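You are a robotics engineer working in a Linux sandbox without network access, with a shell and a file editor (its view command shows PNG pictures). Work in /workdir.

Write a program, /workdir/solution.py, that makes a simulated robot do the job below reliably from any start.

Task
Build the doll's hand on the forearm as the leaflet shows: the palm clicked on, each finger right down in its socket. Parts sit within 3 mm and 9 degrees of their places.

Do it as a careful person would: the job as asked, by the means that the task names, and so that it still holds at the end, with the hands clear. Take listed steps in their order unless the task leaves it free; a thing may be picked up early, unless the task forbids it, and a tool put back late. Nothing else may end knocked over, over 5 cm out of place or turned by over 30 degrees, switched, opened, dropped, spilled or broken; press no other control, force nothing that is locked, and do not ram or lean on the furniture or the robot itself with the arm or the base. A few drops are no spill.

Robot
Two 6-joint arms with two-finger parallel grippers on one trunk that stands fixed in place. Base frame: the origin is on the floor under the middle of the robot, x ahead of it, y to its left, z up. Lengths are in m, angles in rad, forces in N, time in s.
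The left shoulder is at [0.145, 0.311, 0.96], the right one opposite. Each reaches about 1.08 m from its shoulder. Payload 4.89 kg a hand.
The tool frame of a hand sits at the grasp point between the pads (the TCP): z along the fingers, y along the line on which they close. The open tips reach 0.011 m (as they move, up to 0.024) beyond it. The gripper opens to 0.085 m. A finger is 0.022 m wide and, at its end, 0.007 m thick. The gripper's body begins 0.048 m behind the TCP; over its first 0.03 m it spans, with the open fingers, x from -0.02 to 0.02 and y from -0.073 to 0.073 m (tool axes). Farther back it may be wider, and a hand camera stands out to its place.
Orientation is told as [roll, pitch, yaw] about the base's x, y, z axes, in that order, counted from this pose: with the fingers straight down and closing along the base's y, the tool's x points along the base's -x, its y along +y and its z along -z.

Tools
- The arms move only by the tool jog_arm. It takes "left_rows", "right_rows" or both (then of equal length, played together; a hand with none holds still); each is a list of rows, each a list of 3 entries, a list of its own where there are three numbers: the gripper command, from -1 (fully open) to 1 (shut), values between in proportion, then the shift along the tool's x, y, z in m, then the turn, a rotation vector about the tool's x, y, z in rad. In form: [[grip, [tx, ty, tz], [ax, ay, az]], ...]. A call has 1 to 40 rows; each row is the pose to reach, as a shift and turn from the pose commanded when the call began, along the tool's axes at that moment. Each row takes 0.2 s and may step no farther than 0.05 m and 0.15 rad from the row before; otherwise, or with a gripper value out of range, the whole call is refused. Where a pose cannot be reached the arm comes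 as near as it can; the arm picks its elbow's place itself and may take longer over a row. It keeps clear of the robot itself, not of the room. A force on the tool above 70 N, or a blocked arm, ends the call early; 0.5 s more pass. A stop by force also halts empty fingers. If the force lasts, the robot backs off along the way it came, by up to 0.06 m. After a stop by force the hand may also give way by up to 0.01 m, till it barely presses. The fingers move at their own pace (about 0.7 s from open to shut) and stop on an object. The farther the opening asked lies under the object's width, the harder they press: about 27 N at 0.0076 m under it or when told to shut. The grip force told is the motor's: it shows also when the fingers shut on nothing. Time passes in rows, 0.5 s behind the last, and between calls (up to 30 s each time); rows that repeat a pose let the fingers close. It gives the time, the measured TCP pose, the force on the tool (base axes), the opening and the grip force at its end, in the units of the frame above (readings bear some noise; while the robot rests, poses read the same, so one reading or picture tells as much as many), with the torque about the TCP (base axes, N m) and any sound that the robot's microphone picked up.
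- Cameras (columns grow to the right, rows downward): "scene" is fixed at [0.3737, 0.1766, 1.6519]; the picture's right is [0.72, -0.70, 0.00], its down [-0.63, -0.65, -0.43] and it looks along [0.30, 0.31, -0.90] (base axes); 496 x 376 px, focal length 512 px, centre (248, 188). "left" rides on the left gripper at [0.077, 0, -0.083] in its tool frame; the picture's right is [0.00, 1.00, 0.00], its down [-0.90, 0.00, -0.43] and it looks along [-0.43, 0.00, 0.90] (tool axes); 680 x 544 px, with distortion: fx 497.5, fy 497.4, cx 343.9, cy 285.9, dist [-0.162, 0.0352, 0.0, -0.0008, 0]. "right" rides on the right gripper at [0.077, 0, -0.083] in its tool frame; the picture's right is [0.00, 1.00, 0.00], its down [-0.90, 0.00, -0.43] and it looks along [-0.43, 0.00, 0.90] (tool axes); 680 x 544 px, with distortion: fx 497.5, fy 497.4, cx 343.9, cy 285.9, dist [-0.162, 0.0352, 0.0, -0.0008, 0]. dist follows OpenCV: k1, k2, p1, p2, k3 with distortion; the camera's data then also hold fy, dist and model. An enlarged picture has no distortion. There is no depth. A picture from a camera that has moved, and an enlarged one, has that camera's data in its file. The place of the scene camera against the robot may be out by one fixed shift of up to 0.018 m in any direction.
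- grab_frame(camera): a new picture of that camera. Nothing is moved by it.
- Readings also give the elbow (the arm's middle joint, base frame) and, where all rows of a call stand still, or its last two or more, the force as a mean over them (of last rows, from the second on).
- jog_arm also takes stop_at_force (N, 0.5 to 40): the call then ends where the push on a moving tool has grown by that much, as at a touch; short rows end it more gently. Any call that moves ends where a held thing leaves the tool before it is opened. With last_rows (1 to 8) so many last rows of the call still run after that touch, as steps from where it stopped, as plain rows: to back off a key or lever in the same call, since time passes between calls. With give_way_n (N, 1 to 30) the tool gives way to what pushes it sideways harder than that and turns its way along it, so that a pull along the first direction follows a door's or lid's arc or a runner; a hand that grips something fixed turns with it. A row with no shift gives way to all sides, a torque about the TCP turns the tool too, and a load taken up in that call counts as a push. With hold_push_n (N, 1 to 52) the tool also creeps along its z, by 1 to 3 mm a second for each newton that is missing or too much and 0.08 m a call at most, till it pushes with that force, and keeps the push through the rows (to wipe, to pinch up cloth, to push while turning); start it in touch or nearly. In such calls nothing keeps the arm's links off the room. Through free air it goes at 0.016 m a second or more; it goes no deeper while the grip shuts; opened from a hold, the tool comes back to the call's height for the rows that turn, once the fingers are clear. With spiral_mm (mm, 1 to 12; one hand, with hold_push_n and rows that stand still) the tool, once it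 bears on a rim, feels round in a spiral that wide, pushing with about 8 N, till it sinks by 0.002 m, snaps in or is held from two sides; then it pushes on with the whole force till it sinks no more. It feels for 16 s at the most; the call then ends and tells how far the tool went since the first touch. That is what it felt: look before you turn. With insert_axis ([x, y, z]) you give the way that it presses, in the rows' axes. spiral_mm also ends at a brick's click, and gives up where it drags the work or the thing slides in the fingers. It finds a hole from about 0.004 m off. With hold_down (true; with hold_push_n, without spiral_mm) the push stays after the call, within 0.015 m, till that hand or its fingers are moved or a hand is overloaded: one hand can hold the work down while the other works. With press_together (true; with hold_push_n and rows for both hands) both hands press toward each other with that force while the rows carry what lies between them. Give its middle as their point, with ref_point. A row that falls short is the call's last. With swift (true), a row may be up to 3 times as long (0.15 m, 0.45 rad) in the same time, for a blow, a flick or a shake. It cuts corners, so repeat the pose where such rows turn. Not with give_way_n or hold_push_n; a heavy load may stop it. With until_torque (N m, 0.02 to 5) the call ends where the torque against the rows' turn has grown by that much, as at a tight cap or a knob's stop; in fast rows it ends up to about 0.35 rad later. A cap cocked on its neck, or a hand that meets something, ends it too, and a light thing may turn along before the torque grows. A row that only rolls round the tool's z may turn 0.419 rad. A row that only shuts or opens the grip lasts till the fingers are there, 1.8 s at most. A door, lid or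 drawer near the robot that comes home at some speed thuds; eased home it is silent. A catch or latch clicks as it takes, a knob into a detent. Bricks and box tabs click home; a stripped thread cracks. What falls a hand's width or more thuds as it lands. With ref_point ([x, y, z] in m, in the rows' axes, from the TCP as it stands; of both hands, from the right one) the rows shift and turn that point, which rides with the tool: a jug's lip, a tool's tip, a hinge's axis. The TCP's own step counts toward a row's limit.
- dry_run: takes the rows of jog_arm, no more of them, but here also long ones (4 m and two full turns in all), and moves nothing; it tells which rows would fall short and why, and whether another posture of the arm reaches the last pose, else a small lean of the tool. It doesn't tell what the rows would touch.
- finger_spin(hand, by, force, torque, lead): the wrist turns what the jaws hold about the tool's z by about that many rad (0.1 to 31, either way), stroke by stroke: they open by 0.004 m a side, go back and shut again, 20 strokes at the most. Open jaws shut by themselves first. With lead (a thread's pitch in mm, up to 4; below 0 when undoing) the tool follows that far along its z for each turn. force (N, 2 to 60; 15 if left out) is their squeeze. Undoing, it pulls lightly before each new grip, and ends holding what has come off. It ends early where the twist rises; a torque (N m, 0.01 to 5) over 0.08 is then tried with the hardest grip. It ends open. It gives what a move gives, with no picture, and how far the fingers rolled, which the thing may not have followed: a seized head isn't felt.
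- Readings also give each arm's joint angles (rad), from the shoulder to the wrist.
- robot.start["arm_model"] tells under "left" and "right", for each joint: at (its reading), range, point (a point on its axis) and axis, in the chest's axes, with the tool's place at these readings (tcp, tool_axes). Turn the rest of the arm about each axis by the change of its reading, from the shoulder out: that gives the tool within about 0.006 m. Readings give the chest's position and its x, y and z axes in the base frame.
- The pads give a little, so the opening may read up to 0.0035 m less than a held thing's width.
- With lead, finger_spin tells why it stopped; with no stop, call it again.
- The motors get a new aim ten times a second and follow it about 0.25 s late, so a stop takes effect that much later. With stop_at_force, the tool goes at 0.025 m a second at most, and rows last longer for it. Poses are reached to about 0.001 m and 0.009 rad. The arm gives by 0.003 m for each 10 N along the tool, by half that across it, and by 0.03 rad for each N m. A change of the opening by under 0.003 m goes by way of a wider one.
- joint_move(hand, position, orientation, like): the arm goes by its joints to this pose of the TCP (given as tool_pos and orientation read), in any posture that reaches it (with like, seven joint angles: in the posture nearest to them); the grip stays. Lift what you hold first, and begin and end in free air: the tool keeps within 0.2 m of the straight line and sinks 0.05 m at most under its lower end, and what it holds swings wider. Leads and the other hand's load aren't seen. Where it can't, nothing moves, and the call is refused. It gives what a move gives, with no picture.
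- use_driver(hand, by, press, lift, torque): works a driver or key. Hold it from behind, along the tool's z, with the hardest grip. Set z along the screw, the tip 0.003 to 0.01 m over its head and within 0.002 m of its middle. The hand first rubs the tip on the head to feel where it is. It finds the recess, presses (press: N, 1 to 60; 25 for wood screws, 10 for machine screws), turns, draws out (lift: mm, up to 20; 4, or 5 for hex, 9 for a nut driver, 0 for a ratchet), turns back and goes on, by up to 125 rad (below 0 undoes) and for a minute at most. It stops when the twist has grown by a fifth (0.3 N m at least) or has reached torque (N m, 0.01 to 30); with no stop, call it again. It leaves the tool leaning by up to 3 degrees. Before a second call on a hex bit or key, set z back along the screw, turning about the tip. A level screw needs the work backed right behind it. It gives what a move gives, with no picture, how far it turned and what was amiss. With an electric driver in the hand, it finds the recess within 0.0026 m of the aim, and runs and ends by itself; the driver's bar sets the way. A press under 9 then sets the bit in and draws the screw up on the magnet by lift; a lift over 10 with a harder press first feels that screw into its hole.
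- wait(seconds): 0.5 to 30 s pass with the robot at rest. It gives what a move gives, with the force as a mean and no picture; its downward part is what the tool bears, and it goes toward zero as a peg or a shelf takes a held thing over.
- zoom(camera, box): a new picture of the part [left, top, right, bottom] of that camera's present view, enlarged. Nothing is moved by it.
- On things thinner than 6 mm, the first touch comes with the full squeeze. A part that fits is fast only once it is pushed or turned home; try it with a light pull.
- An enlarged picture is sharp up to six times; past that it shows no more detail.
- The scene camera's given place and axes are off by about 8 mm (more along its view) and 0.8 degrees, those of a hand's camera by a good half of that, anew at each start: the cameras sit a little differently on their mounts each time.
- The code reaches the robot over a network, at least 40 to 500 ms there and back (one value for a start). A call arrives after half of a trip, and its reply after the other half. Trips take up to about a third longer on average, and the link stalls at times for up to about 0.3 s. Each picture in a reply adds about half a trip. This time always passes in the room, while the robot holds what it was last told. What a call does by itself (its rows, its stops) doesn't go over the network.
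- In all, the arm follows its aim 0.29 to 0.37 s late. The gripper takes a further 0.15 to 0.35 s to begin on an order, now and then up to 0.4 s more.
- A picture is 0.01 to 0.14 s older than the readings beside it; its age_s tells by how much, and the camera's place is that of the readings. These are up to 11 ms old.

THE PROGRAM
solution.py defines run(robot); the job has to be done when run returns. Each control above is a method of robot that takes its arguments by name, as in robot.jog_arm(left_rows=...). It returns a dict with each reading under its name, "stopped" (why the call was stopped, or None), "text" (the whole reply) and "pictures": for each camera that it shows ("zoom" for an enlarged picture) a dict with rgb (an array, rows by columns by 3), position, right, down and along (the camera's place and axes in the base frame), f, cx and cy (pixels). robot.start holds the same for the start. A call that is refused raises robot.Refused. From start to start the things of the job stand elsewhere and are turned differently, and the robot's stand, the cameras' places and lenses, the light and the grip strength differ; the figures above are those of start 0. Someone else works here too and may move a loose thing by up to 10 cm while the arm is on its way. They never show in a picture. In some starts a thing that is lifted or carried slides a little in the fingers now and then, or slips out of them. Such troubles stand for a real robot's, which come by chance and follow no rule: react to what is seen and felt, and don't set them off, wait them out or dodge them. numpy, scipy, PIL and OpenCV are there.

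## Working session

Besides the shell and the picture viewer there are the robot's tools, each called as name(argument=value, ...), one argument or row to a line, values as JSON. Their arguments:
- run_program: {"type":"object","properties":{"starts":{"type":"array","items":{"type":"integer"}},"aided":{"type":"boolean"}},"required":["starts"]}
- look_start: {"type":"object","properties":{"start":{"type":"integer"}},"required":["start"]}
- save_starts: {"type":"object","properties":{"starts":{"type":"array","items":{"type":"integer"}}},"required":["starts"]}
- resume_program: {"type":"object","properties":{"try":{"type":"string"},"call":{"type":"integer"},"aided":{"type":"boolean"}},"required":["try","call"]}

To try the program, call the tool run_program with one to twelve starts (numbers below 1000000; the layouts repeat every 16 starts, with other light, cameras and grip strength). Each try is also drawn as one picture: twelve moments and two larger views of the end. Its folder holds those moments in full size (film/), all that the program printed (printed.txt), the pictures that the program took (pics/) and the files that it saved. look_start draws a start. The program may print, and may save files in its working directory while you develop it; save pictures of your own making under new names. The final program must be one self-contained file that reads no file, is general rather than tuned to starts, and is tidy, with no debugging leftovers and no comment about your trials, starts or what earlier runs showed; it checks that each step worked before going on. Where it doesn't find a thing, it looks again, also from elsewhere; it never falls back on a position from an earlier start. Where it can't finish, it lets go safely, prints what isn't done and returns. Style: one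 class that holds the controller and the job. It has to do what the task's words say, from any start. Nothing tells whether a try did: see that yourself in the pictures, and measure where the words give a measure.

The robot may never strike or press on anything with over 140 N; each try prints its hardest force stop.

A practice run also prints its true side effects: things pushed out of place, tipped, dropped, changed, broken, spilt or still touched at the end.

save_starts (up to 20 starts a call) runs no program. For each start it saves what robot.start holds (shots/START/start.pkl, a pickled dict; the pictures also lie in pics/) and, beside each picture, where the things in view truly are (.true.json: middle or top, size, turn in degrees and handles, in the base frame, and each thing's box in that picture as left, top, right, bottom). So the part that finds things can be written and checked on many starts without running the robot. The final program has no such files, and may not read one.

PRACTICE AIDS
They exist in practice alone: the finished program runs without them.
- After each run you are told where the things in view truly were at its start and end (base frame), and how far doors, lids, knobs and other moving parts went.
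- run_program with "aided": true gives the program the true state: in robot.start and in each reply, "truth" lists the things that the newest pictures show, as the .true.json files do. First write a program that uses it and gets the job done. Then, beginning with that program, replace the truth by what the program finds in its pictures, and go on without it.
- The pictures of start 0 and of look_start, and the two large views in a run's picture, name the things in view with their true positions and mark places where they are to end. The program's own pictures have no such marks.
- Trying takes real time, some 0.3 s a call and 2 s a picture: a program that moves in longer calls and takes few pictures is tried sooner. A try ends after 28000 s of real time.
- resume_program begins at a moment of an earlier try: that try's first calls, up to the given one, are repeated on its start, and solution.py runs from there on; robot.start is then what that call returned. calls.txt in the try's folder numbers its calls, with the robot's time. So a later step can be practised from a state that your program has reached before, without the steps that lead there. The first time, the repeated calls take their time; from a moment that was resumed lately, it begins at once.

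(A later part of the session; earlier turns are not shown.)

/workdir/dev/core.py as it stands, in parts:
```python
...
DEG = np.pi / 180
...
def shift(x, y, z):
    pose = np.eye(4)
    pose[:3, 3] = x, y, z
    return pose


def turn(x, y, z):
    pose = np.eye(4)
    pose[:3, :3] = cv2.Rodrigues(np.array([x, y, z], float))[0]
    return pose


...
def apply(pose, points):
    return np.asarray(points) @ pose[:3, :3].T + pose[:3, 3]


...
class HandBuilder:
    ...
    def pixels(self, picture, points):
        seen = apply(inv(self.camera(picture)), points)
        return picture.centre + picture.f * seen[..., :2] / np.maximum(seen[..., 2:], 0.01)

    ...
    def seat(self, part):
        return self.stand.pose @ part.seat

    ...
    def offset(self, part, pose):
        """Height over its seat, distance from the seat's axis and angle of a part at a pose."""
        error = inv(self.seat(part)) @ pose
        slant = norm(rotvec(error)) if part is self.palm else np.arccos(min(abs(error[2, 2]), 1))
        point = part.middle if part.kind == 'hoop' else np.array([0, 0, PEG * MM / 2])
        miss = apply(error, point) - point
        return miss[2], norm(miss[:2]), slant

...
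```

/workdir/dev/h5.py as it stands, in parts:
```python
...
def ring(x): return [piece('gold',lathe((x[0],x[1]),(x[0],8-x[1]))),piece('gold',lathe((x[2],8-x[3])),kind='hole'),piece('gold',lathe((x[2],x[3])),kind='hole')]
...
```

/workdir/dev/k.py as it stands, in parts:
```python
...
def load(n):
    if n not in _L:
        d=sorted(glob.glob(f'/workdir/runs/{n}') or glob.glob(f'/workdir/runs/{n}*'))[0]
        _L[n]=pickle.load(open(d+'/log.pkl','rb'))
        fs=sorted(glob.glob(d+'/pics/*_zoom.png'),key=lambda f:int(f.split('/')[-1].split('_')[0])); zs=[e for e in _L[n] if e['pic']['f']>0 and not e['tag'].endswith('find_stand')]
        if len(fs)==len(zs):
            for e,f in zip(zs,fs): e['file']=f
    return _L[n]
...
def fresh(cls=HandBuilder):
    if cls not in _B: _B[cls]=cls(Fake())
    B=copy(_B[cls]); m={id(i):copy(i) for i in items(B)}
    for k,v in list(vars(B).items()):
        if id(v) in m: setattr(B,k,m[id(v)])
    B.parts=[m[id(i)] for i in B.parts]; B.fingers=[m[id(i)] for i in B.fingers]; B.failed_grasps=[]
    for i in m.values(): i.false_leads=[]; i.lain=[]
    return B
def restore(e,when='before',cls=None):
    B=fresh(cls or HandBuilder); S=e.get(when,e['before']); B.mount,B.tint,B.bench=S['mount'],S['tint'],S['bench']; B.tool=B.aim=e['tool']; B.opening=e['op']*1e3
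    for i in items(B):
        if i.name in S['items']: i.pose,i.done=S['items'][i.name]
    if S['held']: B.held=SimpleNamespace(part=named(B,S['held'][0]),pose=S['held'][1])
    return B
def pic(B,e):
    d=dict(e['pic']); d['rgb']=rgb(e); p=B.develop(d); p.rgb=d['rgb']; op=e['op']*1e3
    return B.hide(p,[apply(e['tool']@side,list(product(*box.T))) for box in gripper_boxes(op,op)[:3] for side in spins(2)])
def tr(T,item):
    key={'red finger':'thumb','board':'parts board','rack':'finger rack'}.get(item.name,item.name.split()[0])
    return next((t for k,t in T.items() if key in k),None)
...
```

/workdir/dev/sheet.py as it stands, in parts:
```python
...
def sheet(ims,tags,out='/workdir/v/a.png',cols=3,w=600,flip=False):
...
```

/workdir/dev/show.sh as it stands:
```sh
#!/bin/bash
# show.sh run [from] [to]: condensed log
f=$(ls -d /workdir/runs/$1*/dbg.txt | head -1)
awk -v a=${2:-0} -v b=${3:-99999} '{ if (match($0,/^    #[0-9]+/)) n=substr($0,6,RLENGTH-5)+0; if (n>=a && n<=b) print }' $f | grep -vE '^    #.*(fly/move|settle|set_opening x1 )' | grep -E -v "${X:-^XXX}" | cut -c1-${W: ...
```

run_program(
  starts=[45,46,47,48,49,50,51,52,53,54,55,59],
  aided=true,
)

```text
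start 45: the program ran to its end; ended at 532 s after 226 calls; force stops 0; side effects: none; picture: runs/028_start45/film.png
truly, at the start (base frame, m): forearm stand middle [0.65, 0.373, 0.783], turned -106.0 degrees; lace cuff middle [0.604, 0.265, 0.743], turned 80.0 degrees; purple-tipped finger middle [0.66, 0.535, 0.761], turned -118.0 degrees; pink-tipped finger middle [0.637, 0.493, 0.758], turned -118.0 degrees; red-tipped thumb middle [0.688, 0.493, 0.757], turned -118.0 degrees; yellow-tipped finger middle [0.739, 0.493, 0.764], turned -118.0 degrees; green-tipped finger middle [0.716, 0.451, 0.762], turned -118.0 degrees; gold ring middle [0.585, 0.202, 0.734], turned -23.0 degrees; doll palm middle [0.714, 0.201, 0.762], turned -86.0 degrees; small parts board middle [0.65, 0.25, 0.74], turned -103.0 degrees; finger rack middle [0.688, 0.493, 0.74], turned -118.0 degrees
truly, at the end (base frame, m): forearm stand middle [0.65, 0.373, 0.783], turned -106.0 degrees; lace cuff middle [0.65, 0.373, 0.809], turned 102.0 degrees; purple-tipped finger middle [0.644, 0.354, 0.878], turned -80.0 degrees; pink-tipped finger middle [0.656, 0.396, 0.872], turned -82.0 degrees; red-tipped thumb middle [0.64, 0.341, 0.852], turned -84.0 degrees; yellow-tipped finger middle [0.648, 0.368, 0.885], turned -73.0 degrees; green-tipped finger middle [0.652, 0.382, 0.88], turned -73.0 degrees; gold ring middle [0.649, 0.368, 0.874], turned -19.0 degrees; doll palm middle [0.649, 0.37, 0.846], turned -106.0 degrees; finger rack middle [0.688, 0.493, 0.74], turned -118.0 degrees; small parts board middle [0.65, 0.25, 0.74], turned -103.0 degrees
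The hand is built.
calls 226 pictures 59 t 532 cpu 40

start 46: the program ran to its end; ended at 516 s after 226 calls; force stops 0; side effects: none; picture: runs/028_start46/film.png
truly, at the start (base frame, m): forearm stand middle [0.657, 0.376, 0.783], turned -110.0 degrees; lace cuff middle [0.77, 0.185, 0.735], turned -126.0 degrees; purple-tipped finger middle [0.66, 0.517, 0.761], turned -104.0 degrees; pink-tipped finger middle [0.649, 0.471, 0.758], turned -104.0 degrees; red-tipped thumb middle [0.698, 0.483, 0.757], turned -104.0 degrees; yellow-tipped finger middle [0.748, 0.496, 0.764], turned -104.0 degrees; green-tipped finger middle [0.736, 0.449, 0.762], turned -104.0 degrees; gold ring middle [0.573, 0.344, 0.734], turned 142.0 degrees; doll palm middle [0.677, 0.185, 0.754], turned -61.0 degrees; small parts board middle [0.643, 0.252, 0.74], turned -99.0 degrees
truly, at the end (base frame, m): forearm stand middle [0.657, 0.376, 0.783], turned -110.0 degrees; lace cuff middle [0.657, 0.375, 0.809], turned -115.0 degrees; purple-tipped finger middle [0.65, 0.356, 0.878], turned -75.0 degrees; pink-tipped finger middle [0.666, 0.397, 0.871], turned -62.0 degrees; red-tipped thumb middle [0.646, 0.344, 0.852], turned -107.0 degrees; yellow-tipped finger middle [0.656, 0.372, 0.885], turned -68.0 degrees; green-tipped finger middle [0.661, 0.384, 0.88], turned -56.0 degrees; gold ring middle [0.656, 0.371, 0.873], turned -161.0 degrees; doll palm middle [0.656, 0.372, 0.846], turned -111.0 degrees; finger rack middle [0.699, 0.483, 0.74], turned -103.0 degrees; small parts board middle [0.643, 0.252, 0.74], turned -99.0 degrees
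The hand is built.
calls 226 pictures 59 t 516 cpu 40

start 47: the program ran to its end; ended at 515 s after 228 calls; force stops 0; side effects: none; picture: runs/028_start47/film.png
truly, at the start (base frame, m): forearm stand middle [0.844, 0.199, 0.783], turned -175.0 degrees; lace cuff middle [0.69, 0.07, 0.735], turned 127.0 degrees; purple-tipped finger middle [0.922, 0.316, 0.761], turned -144.0 degrees; pink-tipped finger middle [0.883, 0.288, 0.758], turned -144.0 degrees; red-tipped thumb middle [0.929, 0.266, 0.757], turned -144.0 degrees; yellow-tipped finger middle [0.975, 0.243, 0.764], turned -144.0 degrees; green-tipped finger middle [0.936, 0.215, 0.762], turned -144.0 degrees; gold ring middle [0.709, 0.184, 0.742], turned 140.0 degrees; doll palm middle [0.752, 0.052, 0.762], turned -73.0 degrees; small parts board middle [0.733, 0.123, 0.74], turned -144.0 degrees
truly, at the end (base frame, m): forearm stand middle [0.844, 0.199, 0.783], turned -175.0 degrees; lace cuff middle [0.844, 0.199, 0.809], turned 88.0 degrees; purple-tipped finger middle [0.822, 0.197, 0.878], turned -138.0 degrees; pink-tipped finger middle [0.867, 0.201, 0.872], turned -168.0 degrees; red-tipped thumb middle [0.81, 0.196, 0.852], turned -119.0 degrees; yellow-tipped finger middle [0.837, 0.199, 0.885], turned -133.0 degrees; green-tipped finger middle [0.852, 0.2, 0.88], turned -32.0 degrees; gold ring middle [0.838, 0.199, 0.873], turned 152.0 degrees; doll palm middle [0.84, 0.199, 0.846], turned -175.0 degrees; finger rack middle [0.93, 0.267, 0.74], turned -144.0 degrees; small parts board middle [0.733, 0.123, 0.74], turned -144.0 degrees; hand leaflet middle [1.062, -0.009, 0.863], turned -153.0 degrees; top supply chest drawer middle [0.371, -0.617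, 0.732], slid to 0.0 (shut 0.0, open 0.313); closed laptop middle [1.167, 0.389, 0.738], turned -54.0 degrees
truly, parts that move: top supply chest drawer slides from 0 (shut) to 313 (open) mm: 0 at the start, 0 to 0 on the way, 0 at the end
The hand is built.
calls 228 pictures 59 t 515 cpu 45

start 48: the program ran to its end; ended at 547 s after 251 calls; force stops 0; side effects: none; picture: runs/028_start48/film.png
truly, at the start (base frame, m): forearm stand middle [0.681, 0.385, 0.783], turned -113.0 degrees; lace cuff middle [0.563, 0.218, 0.74], turned -9.0 degrees; purple-tipped finger middle [0.638, 0.519, 0.761], turned -98.0 degrees; pink-tipped finger middle [0.632, 0.471, 0.758], turned -98.0 degrees; red-tipped thumb middle [0.68, 0.489, 0.757], turned -98.0 degrees; yellow-tipped finger middle [0.728, 0.506, 0.764], turned -98.0 degrees; green-tipped finger middle [0.721, 0.458, 0.762], turned -98.0 degrees; gold ring middle [0.79, 0.181, 0.734], turned 141.0 degrees; doll palm middle [0.6, 0.283, 0.762], turned -69.0 degrees; small parts board middle [0.643, 0.252, 0.74], turned -99.0 degrees; finger rack middle [0.68, 0.489, 0.74], turned -98.0 degrees
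truly, at the end (base frame, m): forearm stand middle [0.681, 0.385, 0.783], turned -113.0 degrees; lace cuff middle [0.681, 0.384, 0.809], turned -58.0 degrees; purple-tipped finger middle [0.673, 0.365, 0.878], turned -67.0 degrees; pink-tipped finger middle [0.69, 0.406, 0.872], turned -58.0 degrees; red-tipped thumb middle [0.668, 0.354, 0.852], turned -68.0 degrees; yellow-tipped finger middle [0.679, 0.378, 0.885], turned -58.0 degrees; green-tipped finger middle [0.684, 0.393, 0.88], turned -54.0 degrees; gold ring middle [0.679, 0.378, 0.873], turned 165.0 degrees; doll palm middle [0.68, 0.381, 0.846], turned -112.0 degrees; finger rack middle [0.681, 0.488, 0.74], turned -97.0 degrees; small parts board middle [0.643, 0.252, 0.74], turned -99.0 degrees; hand leaflet middle [0.974, 0.375, 0.863], turned -102.0 degrees
#216 setback: the ring is not where it was
The hand is built.
calls 251 pictures 69 t 547 cpu 45

start 49: the program ran to its end; ended at 547 s after 227 calls; force stops 0; side effects: none; picture: runs/028_start49/film.png
truly, at the start (base frame, m): forearm stand middle [0.621, 0.335, 0.783], turned -123.0 degrees; lace cuff middle [0.611, 0.238, 0.743], turned -104.0 degrees; purple-tipped finger middle [0.605, 0.487, 0.761], turned -99.0 degrees; pink-tipped finger middle [0.598, 0.439, 0.758], turned -99.0 degrees; red-tipped thumb middle [0.646, 0.456, 0.757], turned -99.0 degrees; yellow-tipped finger middle [0.694, 0.473, 0.764], turned -99.0 degrees; green-tipped finger middle [0.687, 0.425, 0.762], turned -99.0 degrees; gold ring middle [0.538, 0.167, 0.734], turned -43.0 degrees; doll palm middle [0.664, 0.17, 0.754], turned 159.0 degrees; small parts board middle [0.614, 0.237, 0.74], turned -104.0 degrees; finger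 rack middle [0.646, 0.456, 0.74], turned -99.0 degrees
truly, at the end (base frame, m): forearm stand middle [0.621, 0.335, 0.783], turned -123.0 degrees; lace cuff middle [0.621, 0.335, 0.809], turned -66.0 degrees; purple-tipped finger middle [0.61, 0.317, 0.878], turned -77.0 degrees; pink-tipped finger middle [0.633, 0.354, 0.872], turned -56.0 degrees; red-tipped thumb middle [0.602, 0.307, 0.852], turned -67.0 degrees; yellow-tipped finger middle [0.617, 0.33, 0.885], turned -64.0 degrees; green-tipped finger middle [0.626, 0.342, 0.88], turned -65.0 degrees; gold ring middle [0.617, 0.33, 0.873], turned 30.0 degrees; doll palm middle [0.619, 0.332, 0.846], turned -123.0 degrees; finger rack middle [0.646, 0.456, 0.74], turned -99.0 degrees; small parts board middle [0.614, 0.237, 0.74], turned -104.0 degrees; hand leaflet middle [0.95, 0.364, 0.863], turned -105.0 degrees
The hand is built.
calls 227 pictures 59 t 547 cpu 41

start 50: the program ran to its end; ended at 493 s after 226 calls; force stops 0; side effects: none; picture: runs/028_start50/film.png
truly, at the start (base frame, m): forearm stand middle [0.662, 0.373, 0.783], turned -99.0 degrees; lace cuff middle [0.637, 0.256, 0.743], turned -104.0 degrees; purple-tipped finger middle [0.646, 0.525, 0.761], turned -103.0 degrees; pink-tipped finger middle [0.636, 0.478, 0.758], turned -103.0 degrees; red-tipped thumb middle [0.685, 0.491, 0.757], turned -103.0 degrees; yellow-tipped finger middle [0.734, 0.504, 0.764], turned -103.0 degrees; green-tipped finger middle [0.723, 0.458, 0.762], turned -103.0 degrees; gold ring middle [0.56, 0.254, 0.742], turned 32.0 degrees; doll palm middle [0.7, 0.206, 0.762], turned -165.0 degrees; finger rack middle [0.685, 0.491, 0.74], turned -103.0 degrees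; small parts board middle [0.641, 0.255, 0.74], turned -104.0 degrees
truly, at the end (base frame, m): forearm stand middle [0.662, 0.373, 0.783], turned -99.0 degrees; lace cuff middle [0.662, 0.373, 0.809], turned -95.0 degrees; purple-tipped finger middle [0.659, 0.352, 0.878], turned -52.0 degrees; pink-tipped finger middle [0.666, 0.395, 0.872], turned -59.0 degrees; red-tipped thumb middle [0.657, 0.34, 0.852], turned -58.0 degrees; yellow-tipped finger middle [0.661, 0.367, 0.885], turned -58.0 degrees; green-tipped finger middle [0.663, 0.381, 0.879], turned -59.0 degrees; gold ring middle [0.662, 0.367, 0.873], turned 114.0 degrees; doll palm middle [0.662, 0.369, 0.846], turned -99.0 degrees; small parts board middle [0.641, 0.255, 0.74], turned -104.0 degrees; finger rack middle [0.685, 0.491, 0.74], turned -103.0 degrees
The hand is built.
calls 226 pictures 59 t 493 cpu 40

start 51: the program ran to its end; ended at 540 s after 226 calls; force stops 0; side effects: none; picture: runs/028_start51/film.png
truly, at the start (base frame, m): forearm stand middle [0.627, 0.423, 0.783], turned -100.0 degrees; lace cuff middle [0.604, 0.288, 0.743], turned -99.0 degrees; purple-tipped finger middle [0.605, 0.557, 0.761], turned -99.0 degrees; pink-tipped finger middle [0.598, 0.51, 0.758], turned -99.0 degrees; red-tipped thumb middle [0.646, 0.527, 0.757], turned -99.0 degrees; yellow-tipped finger middle [0.694, 0.543, 0.764], turned -99.0 degrees; green-tipped finger middle [0.687, 0.496, 0.762], turned -99.0 degrees; gold ring middle [0.639, 0.245, 0.742], turned 66.0 degrees; doll palm middle [0.698, 0.229, 0.754], turned 3.0 degrees; finger rack middle [0.646, 0.527, 0.74], turned -99.0 degrees; small parts board middle [0.608, 0.288, 0.74], turned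 -99.0 degrees
truly, at the end (base frame, m): forearm stand middle [0.627, 0.423, 0.783], turned -100.0 degrees; lace cuff middle [0.627, 0.423, 0.809], turned -74.0 degrees; purple-tipped finger middle [0.623, 0.402, 0.878], turned -61.0 degrees; pink-tipped finger middle [0.631, 0.445, 0.872], turned -54.0 degrees; red-tipped thumb middle [0.622, 0.389, 0.852], turned -78.0 degrees; yellow-tipped finger middle [0.626, 0.417, 0.885], turned -61.0 degrees; green-tipped finger middle [0.629, 0.431, 0.879], turned -50.0 degrees; gold ring middle [0.626, 0.417, 0.873], turned 157.0 degrees; doll palm middle [0.627, 0.419, 0.846], turned -100.0 degrees; finger rack middle [0.646, 0.527, 0.74], turned -99.0 degrees; small parts board middle [0.608, 0.288, 0.74], turned -99.0 degrees; hand leaflet middle [0.933, 0.393, 0.863], turned -98.0 degrees
The hand is built.
calls 226 pictures 59 t 540 cpu 44

start 52: the program ran to its end; ended at 565 s after 227 calls; force stops 0; side effects: none; picture: runs/028_start52/film.png
truly, at the start (base frame, m): forearm stand middle [0.663, 0.391, 0.783], turned -121.0 degrees; lace cuff middle [0.653, 0.266, 0.743], turned -101.0 degrees; purple-tipped finger middle [0.632, 0.517, 0.761], turned -87.0 degrees; pink-tipped finger middle [0.635, 0.469, 0.758], turned -87.0 degrees; red-tipped thumb middle [0.679, 0.496, 0.757], turned -87.0 degrees; yellow-tipped finger middle [0.722, 0.523, 0.764], turned -87.0 degrees; green-tipped finger middle [0.725, 0.475, 0.762], turned -87.0 degrees; gold ring middle [0.789, 0.203, 0.734], turned -48.0 degrees; doll palm middle [0.711, 0.251, 0.762], turned -101.0 degrees; small parts board middle [0.657, 0.265, 0.74], turned -101.0 degrees; finger rack middle [0.679, 0.496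, 0.74], turned -87.0 degrees
truly, at the end (base frame, m): forearm stand middle [0.663, 0.391, 0.783], turned -121.0 degrees; lace cuff middle [0.664, 0.391, 0.809], turned -81.0 degrees; purple-tipped finger middle [0.652, 0.372, 0.878], turned -63.0 degrees; pink-tipped finger middle [0.675, 0.41, 0.872], turned -37.0 degrees; red-tipped thumb middle [0.646, 0.362, 0.852], turned -54.0 degrees; yellow-tipped finger middle [0.661, 0.386, 0.885], turned -66.0 degrees; green-tipped finger middle [0.668, 0.398, 0.88], turned -62.0 degrees; gold ring middle [0.661, 0.386, 0.874], turned 18.0 degrees; doll palm middle [0.661, 0.387, 0.846], turned -121.0 degrees; finger rack middle [0.677, 0.497, 0.74], turned -87.0 degrees; small parts board middle [0.657, 0.265, 0.74], turned -101.0 degrees
The hand is built.
calls 227 pictures 59 t 564 cpu 42

start 53: the program ran to its end; ended at 584 s after 233 calls; force stops 0; side effects: none; picture: runs/028_start53/film.png
truly, at the start (base frame, m): forearm stand middle [0.634, 0.415, 0.783], turned -107.0 degrees; lace cuff middle [0.585, 0.293, 0.743], turned 162.0 degrees; purple-tipped finger middle [0.605, 0.558, 0.761], turned -99.0 degrees; pink-tipped finger middle [0.597, 0.51, 0.758], turned -99.0 degrees; red-tipped thumb middle [0.646, 0.527, 0.757], turned -99.0 degrees; yellow-tipped finger middle [0.694, 0.544, 0.764], turned -99.0 degrees; green-tipped finger middle [0.686, 0.496, 0.762], turned -99.0 degrees; gold ring middle [0.683, 0.213, 0.734], turned -165.0 degrees; doll palm middle [0.737, 0.245, 0.754], turned 155.0 degrees; finger rack middle [0.646, 0.527, 0.74], turned -99.0 degrees; small parts board middle [0.607, 0.296, 0.74], turned -86.0 degrees; closed laptop middle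 [0.726, 0.782, 0.738], turned -9.0 degrees
truly, at the end (base frame, m): forearm stand middle [0.634, 0.415, 0.783], turned -107.0 degrees; lace cuff middle [0.634, 0.415, 0.809], turned 170.0 degrees; purple-tipped finger middle [0.628, 0.395, 0.878], turned -75.0 degrees; pink-tipped finger middle [0.641, 0.437, 0.872], turned -68.0 degrees; red-tipped thumb middle [0.624, 0.383, 0.852], turned -85.0 degrees; yellow-tipped finger middle [0.632, 0.409, 0.885], turned -63.0 degrees; green-tipped finger middle [0.636, 0.423, 0.879], turned -64.0 degrees; gold ring middle [0.632, 0.41, 0.873], turned -73.0 degrees; doll palm middle [0.633, 0.411, 0.846], turned -107.0 degrees; finger rack middle [0.646, 0.527, 0.74], turned -99.0 degrees; small parts board middle [0.607, 0.296, 0.74], turned -86.0 degrees
The hand is built.
calls 233 pictures 62 t 583 cpu 43

start 54: the program ran to its end; ended at 513 s after 224 calls; force stops 0; side effects: none; picture: runs/028_start54/film.png
truly, at the start (base frame, m): forearm stand middle [0.656, 0.37, 0.783], turned -78.0 degrees; lace cuff middle [0.604, 0.211, 0.741], turned 114.0 degrees; purple-tipped finger middle [0.647, 0.523, 0.761], turned -107.0 degrees; pink-tipped finger middle [0.633, 0.477, 0.758], turned -107.0 degrees; red-tipped thumb middle [0.683, 0.486, 0.757], turned -107.0 degrees; yellow-tipped finger middle [0.733, 0.496, 0.764], turned -107.0 degrees; green-tipped finger middle [0.719, 0.45, 0.762], turned -107.0 degrees; gold ring middle [0.659, 0.193, 0.734], turned 120.0 degrees; doll palm middle [0.698, 0.24, 0.762], turned -99.0 degrees; small parts board middle [0.643, 0.252, 0.74], turned -99.0 degrees; finger rack middle [0.683, 0.486, 0.74], turned -107.0 degrees
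truly, at the end (base frame, m): forearm stand middle [0.656, 0.37, 0.783], turned -78.0 degrees; lace cuff middle [0.656, 0.37, 0.809], turned -157.0 degrees; purple-tipped finger middle [0.661, 0.35, 0.878], turned -46.0 degrees; pink-tipped finger middle [0.651, 0.393, 0.872], turned -48.0 degrees; red-tipped thumb middle [0.663, 0.337, 0.852], turned -99.0 degrees; yellow-tipped finger middle [0.658, 0.364, 0.885], turned -62.0 degrees; green-tipped finger middle [0.654, 0.378, 0.88], turned -39.0 degrees; gold ring middle [0.659, 0.364, 0.874], turned -42.0 degrees; doll palm middle [0.657, 0.366, 0.846], turned -78.0 degrees; small parts board middle [0.643, 0.252, 0.74], turned -99.0 degrees; finger rack middle [0.682, 0.487, 0.74], turned -107.0 degrees; hand leaflet middle [0.945, 0.372, 0.863], turned -115.0 degrees
The hand is built.
calls 224 pictures 59 t 513 cpu 43

start 55: the program ran to its end; ended at 531 s after 243 calls; force stops 0; side effects: none; picture: runs/028_start55/film.png
truly, at the start (base frame, m): forearm stand middle [0.598, 0.381, 0.783], turned -98.0 degrees; lace cuff middle [0.757, 0.202, 0.735], turned 60.0 degrees; purple-tipped finger middle [0.608, 0.561, 0.761], turned -97.0 degrees; pink-tipped finger middle [0.603, 0.513, 0.758], turned -97.0 degrees; red-tipped thumb middle [0.65, 0.531, 0.757], turned -97.0 degrees; yellow-tipped finger middle [0.698, 0.55, 0.764], turned -97.0 degrees; green-tipped finger middle [0.692, 0.502, 0.762], turned -97.0 degrees; gold ring middle [0.527, 0.329, 0.738], turned 14.0 degrees; doll palm middle [0.663, 0.275, 0.762], turned -99.0 degrees; small parts board middle [0.608, 0.288, 0.74], turned -99.0 degrees; finger rack middle [0.65, 0.531, 0.74], turned -97.0 degrees
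truly, at the end (base frame, m): forearm stand middle [0.598, 0.381, 0.783], turned -98.0 degrees; lace cuff middle [0.597, 0.381, 0.809], turned 42.0 degrees; purple-tipped finger middle [0.595, 0.36, 0.878], turned -64.0 degrees; pink-tipped finger middle [0.602, 0.404, 0.872], turned -59.0 degrees; red-tipped thumb middle [0.593, 0.348, 0.852], turned -67.0 degrees; yellow-tipped finger middle [0.597, 0.375, 0.885], turned -50.0 degrees; green-tipped finger middle [0.6, 0.389, 0.88], turned -51.0 degrees; gold ring middle [0.597, 0.375, 0.874], turned 102.0 degrees; doll palm middle [0.598, 0.377, 0.846], turned -99.0 degrees; small parts board middle [0.608, 0.288, 0.74], turned -99.0 degrees; finger rack middle [0.65, 0.531, 0.74], turned -97.0 degrees
#28 setback: the cuff is not where it was
The hand is built.
calls 243 pictures 66 t 531 cpu 48

start 59: the program ran to its end; ended at 568 s after 234 calls; force stops 0; side effects: none; picture: runs/028_start59/film.png
truly, at the start (base frame, m): forearm stand middle [0.825, 0.206, 0.783], turned -162.0 degrees; lace cuff middle [0.717, 0.071, 0.74], turned -175.0 degrees; purple-tipped finger middle [0.934, 0.316, 0.761], turned -146.0 degrees; pink-tipped finger middle [0.894, 0.289, 0.758], turned -146.0 degrees; red-tipped thumb middle [0.939, 0.265, 0.757], turned -146.0 degrees; yellow-tipped finger middle [0.984, 0.242, 0.764], turned -146.0 degrees; green-tipped finger middle [0.945, 0.215, 0.762], turned -146.0 degrees; gold ring middle [0.66, 0.122, 0.734], turned -22.0 degrees; doll palm middle [0.787, -0.021, 0.754], turned 49.0 degrees; small parts board middle [0.753, 0.112, 0.74], turned -133.0 degrees
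truly, at the end (base frame, m): forearm stand middle [0.825, 0.206, 0.783], turned -162.0 degrees; lace cuff middle [0.824, 0.206, 0.809], turned 114.0 degrees; purple-tipped finger middle [0.805, 0.199, 0.878], turned -148.0 degrees; pink-tipped finger middle [0.847, 0.213, 0.871], turned -146.0 degrees; red-tipped thumb middle [0.793, 0.196, 0.852], turned 118.0 degrees; yellow-tipped finger middle [0.818, 0.204, 0.885], turned -119.0 degrees; green-tipped finger middle [0.833, 0.209, 0.88], turned -105.0 degrees; gold ring middle [0.818, 0.204, 0.873], turned -41.0 degrees; doll palm middle [0.821, 0.205, 0.846], turned -162.0 degrees; finger rack middle [0.939, 0.264, 0.74], turned -146.0 degrees; pencil case middle [0.401, -0.624, 0.892], turned -169.0 degrees; small parts board middle [0.753, 0.112, 0.74], turned -133.0 degrees; top supply chest drawer middle [0.371, -0.617, 0.732], slid to 0.0 (shut 0.0, open 0.313)
truly, parts that move: top supply chest drawer slides from 0 (shut) to 313 (open) mm: 0 at the start, 0 to 0 on the way, 0 at the end
The hand is built.
calls 234 pictures 62 t 568 cpu 43
```

```bash
cd /workdir/dev; cat > fin.py <<'E'
"""final truth in the stand's frame: fin.py RUNGLOB"""
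from k import *
import os
B=fresh()
for d in sorted(glob.glob('/workdir/runs/'+sys.argv[1]+'*')):
    L=pickle.load(open(d+'/log.pkl','rb')); T=L[-1]['T']; s=T['forearm stand']
    S=shift(*s['centre'][:2],0.73)@turn(0,0,s['yaw']*DEG); out=[]
    for p in B.parts:
        t=tr(T,p); c=apply(inv(S),t['centre']); want=apply(p.seat,[0.0037*(p is B.palm),0,t['size'][2]/2])
        tilt=np.degrees(np.arccos(p.seat[2,2])); tt=min(t['tilt'],180-t['tilt'])
        e=(c-want)*1e3
        out.append(f"{p.name[:3]} {norm(e[:2]):.1f} {e[2]:+.1f} {tt-tilt:+.0f}°")
    print(os.path.basename(d)[4:],' | '.join(out))
E
python3 fin.py 028; python3 fin.py 027; cat ../start0/pics/000_scene.json | head -40; ls ../runs/028_start45
```

```text
start45 cuf 0.0 +0.4 +0° | pal 0.6 +0.3 +0° | pin 2.5 +0.8 +5° | red 1.6 -0.1 +5° | gre 1.0 +1.0 -0° | yel 1.1 +0.9 -0° | pur 1.1 +0.4 +0° | rin 1.2 +0.4 +2°
start46 cuf 1.0 +0.4 +0° | pal 0.6 +0.3 +0° | pin 2.0 -0.2 +5° | red 1.8 -0.1 +5° | gre 1.2 +1.0 -0° | yel 2.2 +0.9 +4° | pur 0.4 +0.4 +0° | rin 1.4 -0.6 +10°
start47 cuf 0.0 +0.4 +0° | pal 0.5 +0.3 +0° | pin 1.8 +0.8 +5° | red 1.9 -0.1 +5° | gre 0.4 +1.0 -0° | yel 0.9 +0.9 -0° | pur 1.3 +0.4 +0° | rin 0.6 -0.6 +1°
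start48 cuf 1.0 +0.4 +0° | pal 0.7 +0.3 +0° | pin 1.5 +0.8 +5° | red 1.4 -0.1 +5° | gre 0.4 +1.0 -0° | yel 1.3 +0.9 +2° | pur 0.8 +0.4 +0° | rin 1.4 -0.6 +10°
start49 cuf 0.0 +0.4 +0° | pal 0.1 +0.3 +0° | pin 1.2 +0.8 +5° | red 1.8 -0.1 +5° | gre 0.5 +1.0 -0° | yel 0.6 +0.9 -0° | pur 0.6 +0.4 +0° | rin 0.7 -0.6 +1°
start50 cuf 0.0 +0.4 +0° | pal 0.7 +0.3 +0° | pin 1.2 +0.8 +5° | red 1.2 -0.1 +5° | gre 0.4 +0.0 -0° | yel 0.2 +0.9 -0° | pur 0.5 +0.4 +0° | rin 1.0 -0.6 +8°
start51 cuf 0.0 +0.4 +0° | pal 0.7 +0.3 +0° | pin 1.1 +0.8 +5° | red 2.4 -0.1 +5° | gre 0.6 +0.0 -0° | yel 0.2 +0.9 -0° | pur 0.6 +0.4 +0° | rin 0.1 -0.6 +7°
start52 cuf 1.0 +0.4 +0° | pal 0.8 +0.3 +0° | pin 1.3 +0.8 +5° | red 1.5 -0.1 +5° | gre 0.7 +1.0 -0° | yel 1.3 +0.9 +2° | pur 1.2 +0.4 +4° | rin 1.2 +0.4 +2°
start53 cuf 0.0 +0.4 +0° | pal 0.5 +0.3 +0° | pin 1.8 +0.8 +5° | red 1.4 -0.1 +5° | gre 0.4 +0.0 -0° | yel 0.2 +0.9 -0° | pur 0.1 +0.4 +0° | rin 0.9 -0.6 +7°
start54 cuf 0.0 +0.4 +0° | pal 0.4 +0.3 +0° | pin 2.2 +0.8 +5° | red 1.6 -0.1 +5° | gre 0.3 +1.0 -0° | yel 0.7 +0.9 -0° | pur 0.8 +0.4 +0° | rin 1.7 +0.4 +4°
start55 cuf 1.0 +0.4 +0° | pal 0.6 +0.3 +0° | pin 2.2 +0.8 +5° | red 1.2 -0.1 +5° | gre 0.9 +1.0 -0° | yel 0.2 +0.9 -0° | pur 0.4 +0.4 +0° | rin 0.2 +0.4 +6°
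start59 cuf 1.0 +0.4 +0° | pal 0.5 +0.3 +0° | pin 1.8 -0.2 +5° | red 1.4 -0.1 +5° | gre 0.4 +1.0 -0° | yel 1.0 +0.9 +1° | pur 0.6 +0.4 +0° | rin 1.1 -0.6 +10°
start33 cuf 1.0 +0.4 +0° | pal 0.5 +0.3 +0° | pin 1.9 -0.2 +5° | red 1.4 -0.1 +5° | gre 0.8 +1.0 -0° | yel 1.7 +0.9 +3° | pur 0.3 +0.4 +0° | rin 1.6 -0.6 +10°
start34 cuf 0.0 +0.4 +0° | pal 0.5 +0.3 +0° | pin 2.2 -0.2 +5° | red 3.1 -0.1 +5° | gre 0.7 +0.0 -0° | yel 0.8 +0.9 +4° | pur 1.2 +0.4 +0° | rin 0.9 -0.6 +12°
start36 cuf 1.0 +0.4 +0° | pal 0.8 +0.3 +0° | pin 0.9 +0.8 +2° | red 2.1 -0.1 +5° | gre 0.3 +0.0 -0° | yel 0.6 +0.9 -0° | pur 1.0 +0.4 +0° | rin 0.7 +0.4 +2°
start40 cuf 1.4 +0.4 +0° | pal 0.7 +0.3 +0° | pin 1.2 -0.2 +5° | red 2.2 -0.1 +5° | gre 1.3 +1.0 +4° | yel 0.4 +0.9 -0° | pur 0.7 +0.4 +0° | rin 0.4 -0.6 +5°
start41 cuf 0.0 +0.4 +0° | pal 0.5 +0.3 +0° | pin 2.1 +0.8 +5° | red 1.0 -0.1 +5° | gre 0.7 +0.0 -0° | yel 66.8 -150.1 +90° | pur 0.3 +0.4 +0° | rin 276.8 -139.6 -0°
start44 cuf 0.0 +0.4 +0° | pal 0.5 +0.3 +0° | pin 1.8 +0.8 +5° | red 2.0 -0.1 +5° | gre 0.7 +0.0 -0° | yel 0.4 +0.9 -0° | pur 1.3 +0.4 +4° | rin 0.4 -0.6 +4°
{"position": [0.3737, 0.1766, 1.6519], "right": [0.716, -0.6981, 0.0], "down": [-0.6308, -0.6471, -0.4282], "along": [0.2989, 0.3066, -0.9037], "f": 512.1, "cx": 248.0, "cy": 188.0, "age_s": 0.112}calls.txt
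dbg.txt
film
film.png
log.pkl
pics
printed.txt
solution.py
states.pkl
```

```bash
cd /workdir/dev; cat > t7.py <<'E'
from k import *
S=[];N=[]
for n in sys.argv[1:]:
    L=load(n); e=L[-1]; B=restore(e); p=pic(B,e); c=B.pixels(p,apply(B.seat(B.ring),[0,0,0.006])).astype(int)
    im=np.clip(p.rgb*1.4,0,255).astype(np.uint8)[max(c[1]-75,0):c[1]+75,c[0]-90:c[0]+90]
    S.append(cv2.resize(im,None,fx=3,fy=3,interpolation=cv2.INTER_CUBIC)); t=tr(e['T'],B.ring)
    N.append(f"{n[4:]} tilt {t['tilt']} seen {np.degrees(B.offset(B.ring,B.ring.pose)[2]):.0f}")
sheet(S,N,cols=4,w=420,flip=True)
E
python3 t7.py 028_start{46,48,59,50,51,53,55,54,45,47,49,52}; for s in 46 48 59 47 49 45; do W=200 ./show.sh 028_start$s | grep -vE '^        (cuff|palm|pink|red|gree|purp)' | tail -22 | grep -E 'push_home|let_go|track_held|ring:|yellow' | grep -v TEXT; echo; done
```

```text
  track_held [0.0s] q [0.56, 0.56, 0.56] in hand [-0.5 -0.3 24.7] moved [-0.4 -0.3 -0.7] [ 0. -0.  0.] vs truth [-0.1 -0.5 -0.5] tilt 1 yaw 74 (true 1 -156 age 0)
  track_held [0.0s] q [0.58, 0.58, 0.07] in hand [-0.5 -0.1 24.9] moved [-0.4 -0.1 -0.5] [-0.  -0.1  0. ] vs truth [ 0.2 -0.8 -0.6] tilt 1 yaw 70 (true 0 -161 age 0)
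    #220 t=503 insert/push_home x40 at [655.4 369.7 894.6] rpy [ 0. -1. 70.] err [-0.5 -0.3 44.9] [-2. -2. -2.] F [-1.2, -0.5, 4.5] op 0.0138 {'hold_push_n': 4, 'give_way_n': 1}  
  push_home [0.0s] True at [ 0.6 -0.3  0. ] 
    #221 t=505 let_go/set_opening x3 at [655.4 369.7 894.6] rpy [ 0. -1. 70.] err [ 0. -0.  0.] [-2.  0. -0.] F [-0.6, 0.6, -0.5] op 0.0241   
    #222 t=507 let_go x6 at [653.8 369.4 944.9] rpy [ 0. -1. 70.] err [0.3 1.6 1.7] [-2. -0. -0.] F [0.3, 0.6, 0.3] op 0.0241   
        yellow finger: done True offset [0.2 0.2 4.6] [ 0.2 -1.  -0.7] tilt 4 yaw -110 (true 4 -68 age 0)
        ring: done True offset [0.3 1.4 1.4] [-0.4 -0.1  1.1] tilt 2 yaw -110 (true 10 -161 age 0) q [0.64, 0.42, 0.42, 0.83, 0.83, 0.52, 0.46, 0.38, 0.46]

  track_held [0.0s] q [0.58, 0.58, 0.56] in hand [ 0.   0.1 25.5] moved [0.1 0.1 0.1] [-0. -0.  0.] vs truth [-0.1 -1.2  0.4] tilt 1 yaw 72 (true 1 170 age 0)
  track_held [0.1s] q [0.62, 0.62, 0.56] in hand [ 0.  -0.2 26.4] moved [ 0.1 -0.2  1. ] [ 0.  -0.1  0. ] vs truth [-0.  -0.2 -0.3] tilt 1 yaw 67 (true 1 165 age 0)
    #245 t=534 insert/push_home x40 at [679.3 377.6 896.4] rpy [ 0. -0. 68.] err [ 0.4 -1.1 44.9] [-1.  0. -4.] F [-0.6, -0.7, 4.6] op 0.0141 {'hold_push_n': 4, 'give_way_n': 1}  
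  push_home [0.0s] True at [-0.6 -1.3 -0.2] 
    #246 t=536 let_go/set_opening x3 at [679.3 377.6 896.4] rpy [ 0. -0. 68.] err [0. 0. 0.] [-0. -0.  0.] F [0.2, 0.0, 1.3] op 0.0238   
    #247 t=538 let_go x6 at [677.6 378.3 947.8] rpy [ 0. -0. 68.] err [-0.4  1.9  0.6] [-0. -0.  0.] F [-0.2, -0.8, 0.2] op 0.0238   
        yellow finger: done True offset [-0.8  0.3  5.2] [ 0.1 -0.6 -1.2] tilt 5 yaw -113 (true 2 -58 age 0)
        ring: done True offset [0.4 0.6 0.7] [-1.4  0.4  1.6] tilt 1 yaw -113 (true 10 165 age 0) q [0.6, 0.35, 0.35, 0.77, 0.78, 0.42, 0.5, 0.47, 0.47]

  track_held [0.0s] q [0.53, 0.52, 0.53] in hand [-4.9 -0.2 25. ] moved [ 1.1 -0.2 -0.4] [ 0. -0.  0.] vs truth [-0.3 -0.3  0.8] tilt 1 yaw 20 (true 1 -39 age 0)
  track_held [0.1s] q [0.61, 0.62, 0.56] in hand [-4.9 -0.4 25.4] moved [ 1.1 -0.4 -0. ] [ 0.  -0.1  0. ] vs truth [-0.1 -0.8  0.5] tilt 0 yaw 18 (true 1 -40 age 0)
    #228 t=554 insert/push_home x40 at [812.8 202.  895.7] rpy [-1. -1. 18.] err [ 0.9 -0.4 44.6] [ 6. -4.  2.] F [-0.3, 0.3, 2.6] op 0.0141 {'hold_push_n': 4, 'give_way_n': 1}  
  push_home [0.0s] True at [-1.1 -0.7  0.2] 
    #229 t=556 let_go/set_opening x3 at [812.8 202.  895.8] rpy [-1. -1. 18.] err [-0.  -0.  -0.1] [-0.  2. -0.] F [0.1, 0.4, 0.5] op 0.0241   
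    #230 t=558 let_go x6 at [812.5 202.1 945.9] rpy [-1. -1. 18.] err [-0.3 -0.3  1.8] [ 0.  1. -0.] F [-0.1, 0.4, 0.4] op 0.0241   
        yellow finger: done True offset [-0.3  0.2  3.2] [ 0.7 -1.3 -0.7] tilt 3 yaw -162 (true 1 -119 age 0)
        ring: done True offset [0.2 0.7 0.9] [ 0.2 -0.4  1.4] tilt 1 yaw -162 (true 10 -41 age 0) q [0.62, 0.37, 0.37, 0.85, 0.85, 0.56, 0.54, 0.46, 0.35]

  track_held [0.0s] q [0.59, 0.59, 0.46] in hand [-0.  -0.  24.8] moved [ 0.  -0.  -0.6] [-0. -0. -0.] vs truth [-0.   0.3  1.9] tilt 1 yaw 5 (true 1 155 age 0)
  track_held [0.0s] q [0.61, 0.61, 0.52] in hand [-0.   0.3 25.2] moved [ 0.   0.3 -0.2] [-0.  -0.1  0. ] vs truth [0.  0.5 1.4] tilt 1 yaw 5 (true 1 155 age 0)
    #222 t=503 insert/push_home x40 at [837.  198.6 895.2] rpy [ 0. -0.  5.] err [ 0.5 -0.5 45.4] [-2.  0. -4.] F [0.0, -0.2, 3.9] op 0.014 {'hold_push_n': 4, 'give_way_n': 1}  
  push_home [0.0s] True at [-0.7 -0.6 -0.7] 
    #223 t=504 let_go/set_opening x3 at [837.1 198.8 893.1] rpy [ 0. -0.  5.] err [-0.1  0.2  2.1] [-0. -0. -0.] F [-0.3, -0.9, -0.7] op 0.0241   
    #224 t=506 let_go x6 at [837.4 198.8 944.7] rpy [ 0. -1.  5.] err [-0.7  0.1  0.4] [ 0. -2.  1.] F [-0.3, -0.9, 0.2] op 0.0241   
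        yellow finger: done True offset [-0.9  0.5  3.5] [ 0.6 -0.3 -0.8] tilt 3 yaw -175 (true 0 -133 age 0)
        ring: done True offset [-0.6  0.3  0.8] [-0.2  0.8  1. ] tilt 0 yaw -175 (true 1 152 age 0) q [0.63, 0.39, 0.39, 0.8, 0.8, 0.49, 0.51, 0.31, 0.34]

  track_held [0.0s] q [0.58, 0.58, 0.57] in hand [-1.1 -0.3 26.1] moved [-1.  -0.3  0.6] [ 0. -0.  0.] vs truth [ 0.7  0.4 -0.4] tilt 1 yaw 61 (true 1 35 age 0)
  track_held [0.0s] q [0.63, 0.62, 0.36] in hand [-1.1 -0.3 26. ] moved [-1.  -0.3  0.6] [ 0.  -0.1  0. ] vs truth [-0.1 -0.  -0.3] tilt 0 yaw 57 (true 1 31 age 0)
    #221 t=532 insert/push_home x40 at [616.9 329.2 894.5] rpy [-0. -1. 57.] err [-0.3 -0.3 46.6] [ 1. -2. -1.] F [-1.3, 0.8, 5.3] op 0.0141 {'hold_push_n': 4, 'give_way_n': 1}  
  push_home [0.0s] True at [ 0.2 -0.5 -1.8] 
    #222 t=535 let_go/set_opening x3 at [616.9 329.3 894.6] rpy [-0. -0. 57.] err [-0.1  0.1 -0.1] [-0.  2. -1.] F [0.1, -0.5, -0.1] op 0.023   
    #223 t=537 let_go x6 at [615.7 330.2 945.2] rpy [-0. -0. 57.] err [-0.6  1.4  1.3] [-0.  1. -1.] F [0.4, 1.0, 0.3] op 0.023   
        yellow finger: done True offset [-1.3  0.3  3.7] [ 1.1 -0.7 -1.6] tilt 4 yaw -123 (true 0 -64 age 0)
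        ring: done True offset [-0.5  0.3  0.4] [0.2 0.2 0.8] tilt 0 yaw -123 (true 1 30 age 0) q [0.6, 0.42, 0.42, 0.85, 0.84, 0.55, 0.49, 0.3, 0.3]

  track_held [0.1s] q [0.54, 0.55, 0.53] in hand [ 0.4 -0.3 24.8] moved [ 0.4 -0.3 -0.6] [ 0. -0.  0.] vs truth [ 0.1 -0.7  0.1] tilt 1 yaw 79 (true 2 -14 age 0)
  track_held [0.0s] q [0.62, 0.62, 0.13] in hand [ 0.4 -0.2 24.4] moved [ 0.4 -0.2 -1. ] [-0.  -0.1  0. ] vs truth [ 0.6 -0.2  0.7] tilt 1 yaw 74 (true 0 -18 age 0)
    #220 t=519 insert/push_home x40 at [648.8 368.3 895.6] rpy [ 0. -1. 74.] err [-0.2 -0.7 44. ] [-4. -1. -2.] F [-1.4, 1.3, 3.1] op 0.0141 {'hold_push_n': 4, 'give_way_n': 1}  
  push_home [0.0s] True at [ 0.2 -0.6  1.1] 
    #221 t=521 let_go/set_opening x3 at [648.3 368.1 894.3] rpy [ 0. -0. 74.] err [0.3 0.4 1.3] [ 5.  7. -1.] F [-0.2, -0.5, -0.2] op 0.0235   
    #222 t=523 let_go x6 at [647.9 368.1 946.1] rpy [ 0. -0. 74.] err [-0.   0.9  1.2] [ 4.  5. -1.] F [-0.5, 0.1, 0.3] op 0.0235   
        yellow finger: done True offset [-0.9  0.3  3.4] [ 0.9 -0.3 -1.3] tilt 3 yaw -106 (true 0 -73 age 0)
        ring: done True offset [0.8 0.9 2. ] [-1.1  0.3  0.9] tilt 2 yaw -106 (true 2 -19 age 0) q [0.58, 0.36, 0.37, 0.81, 0.8, 0.54, 0.43, 0.33, 0.42]
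```

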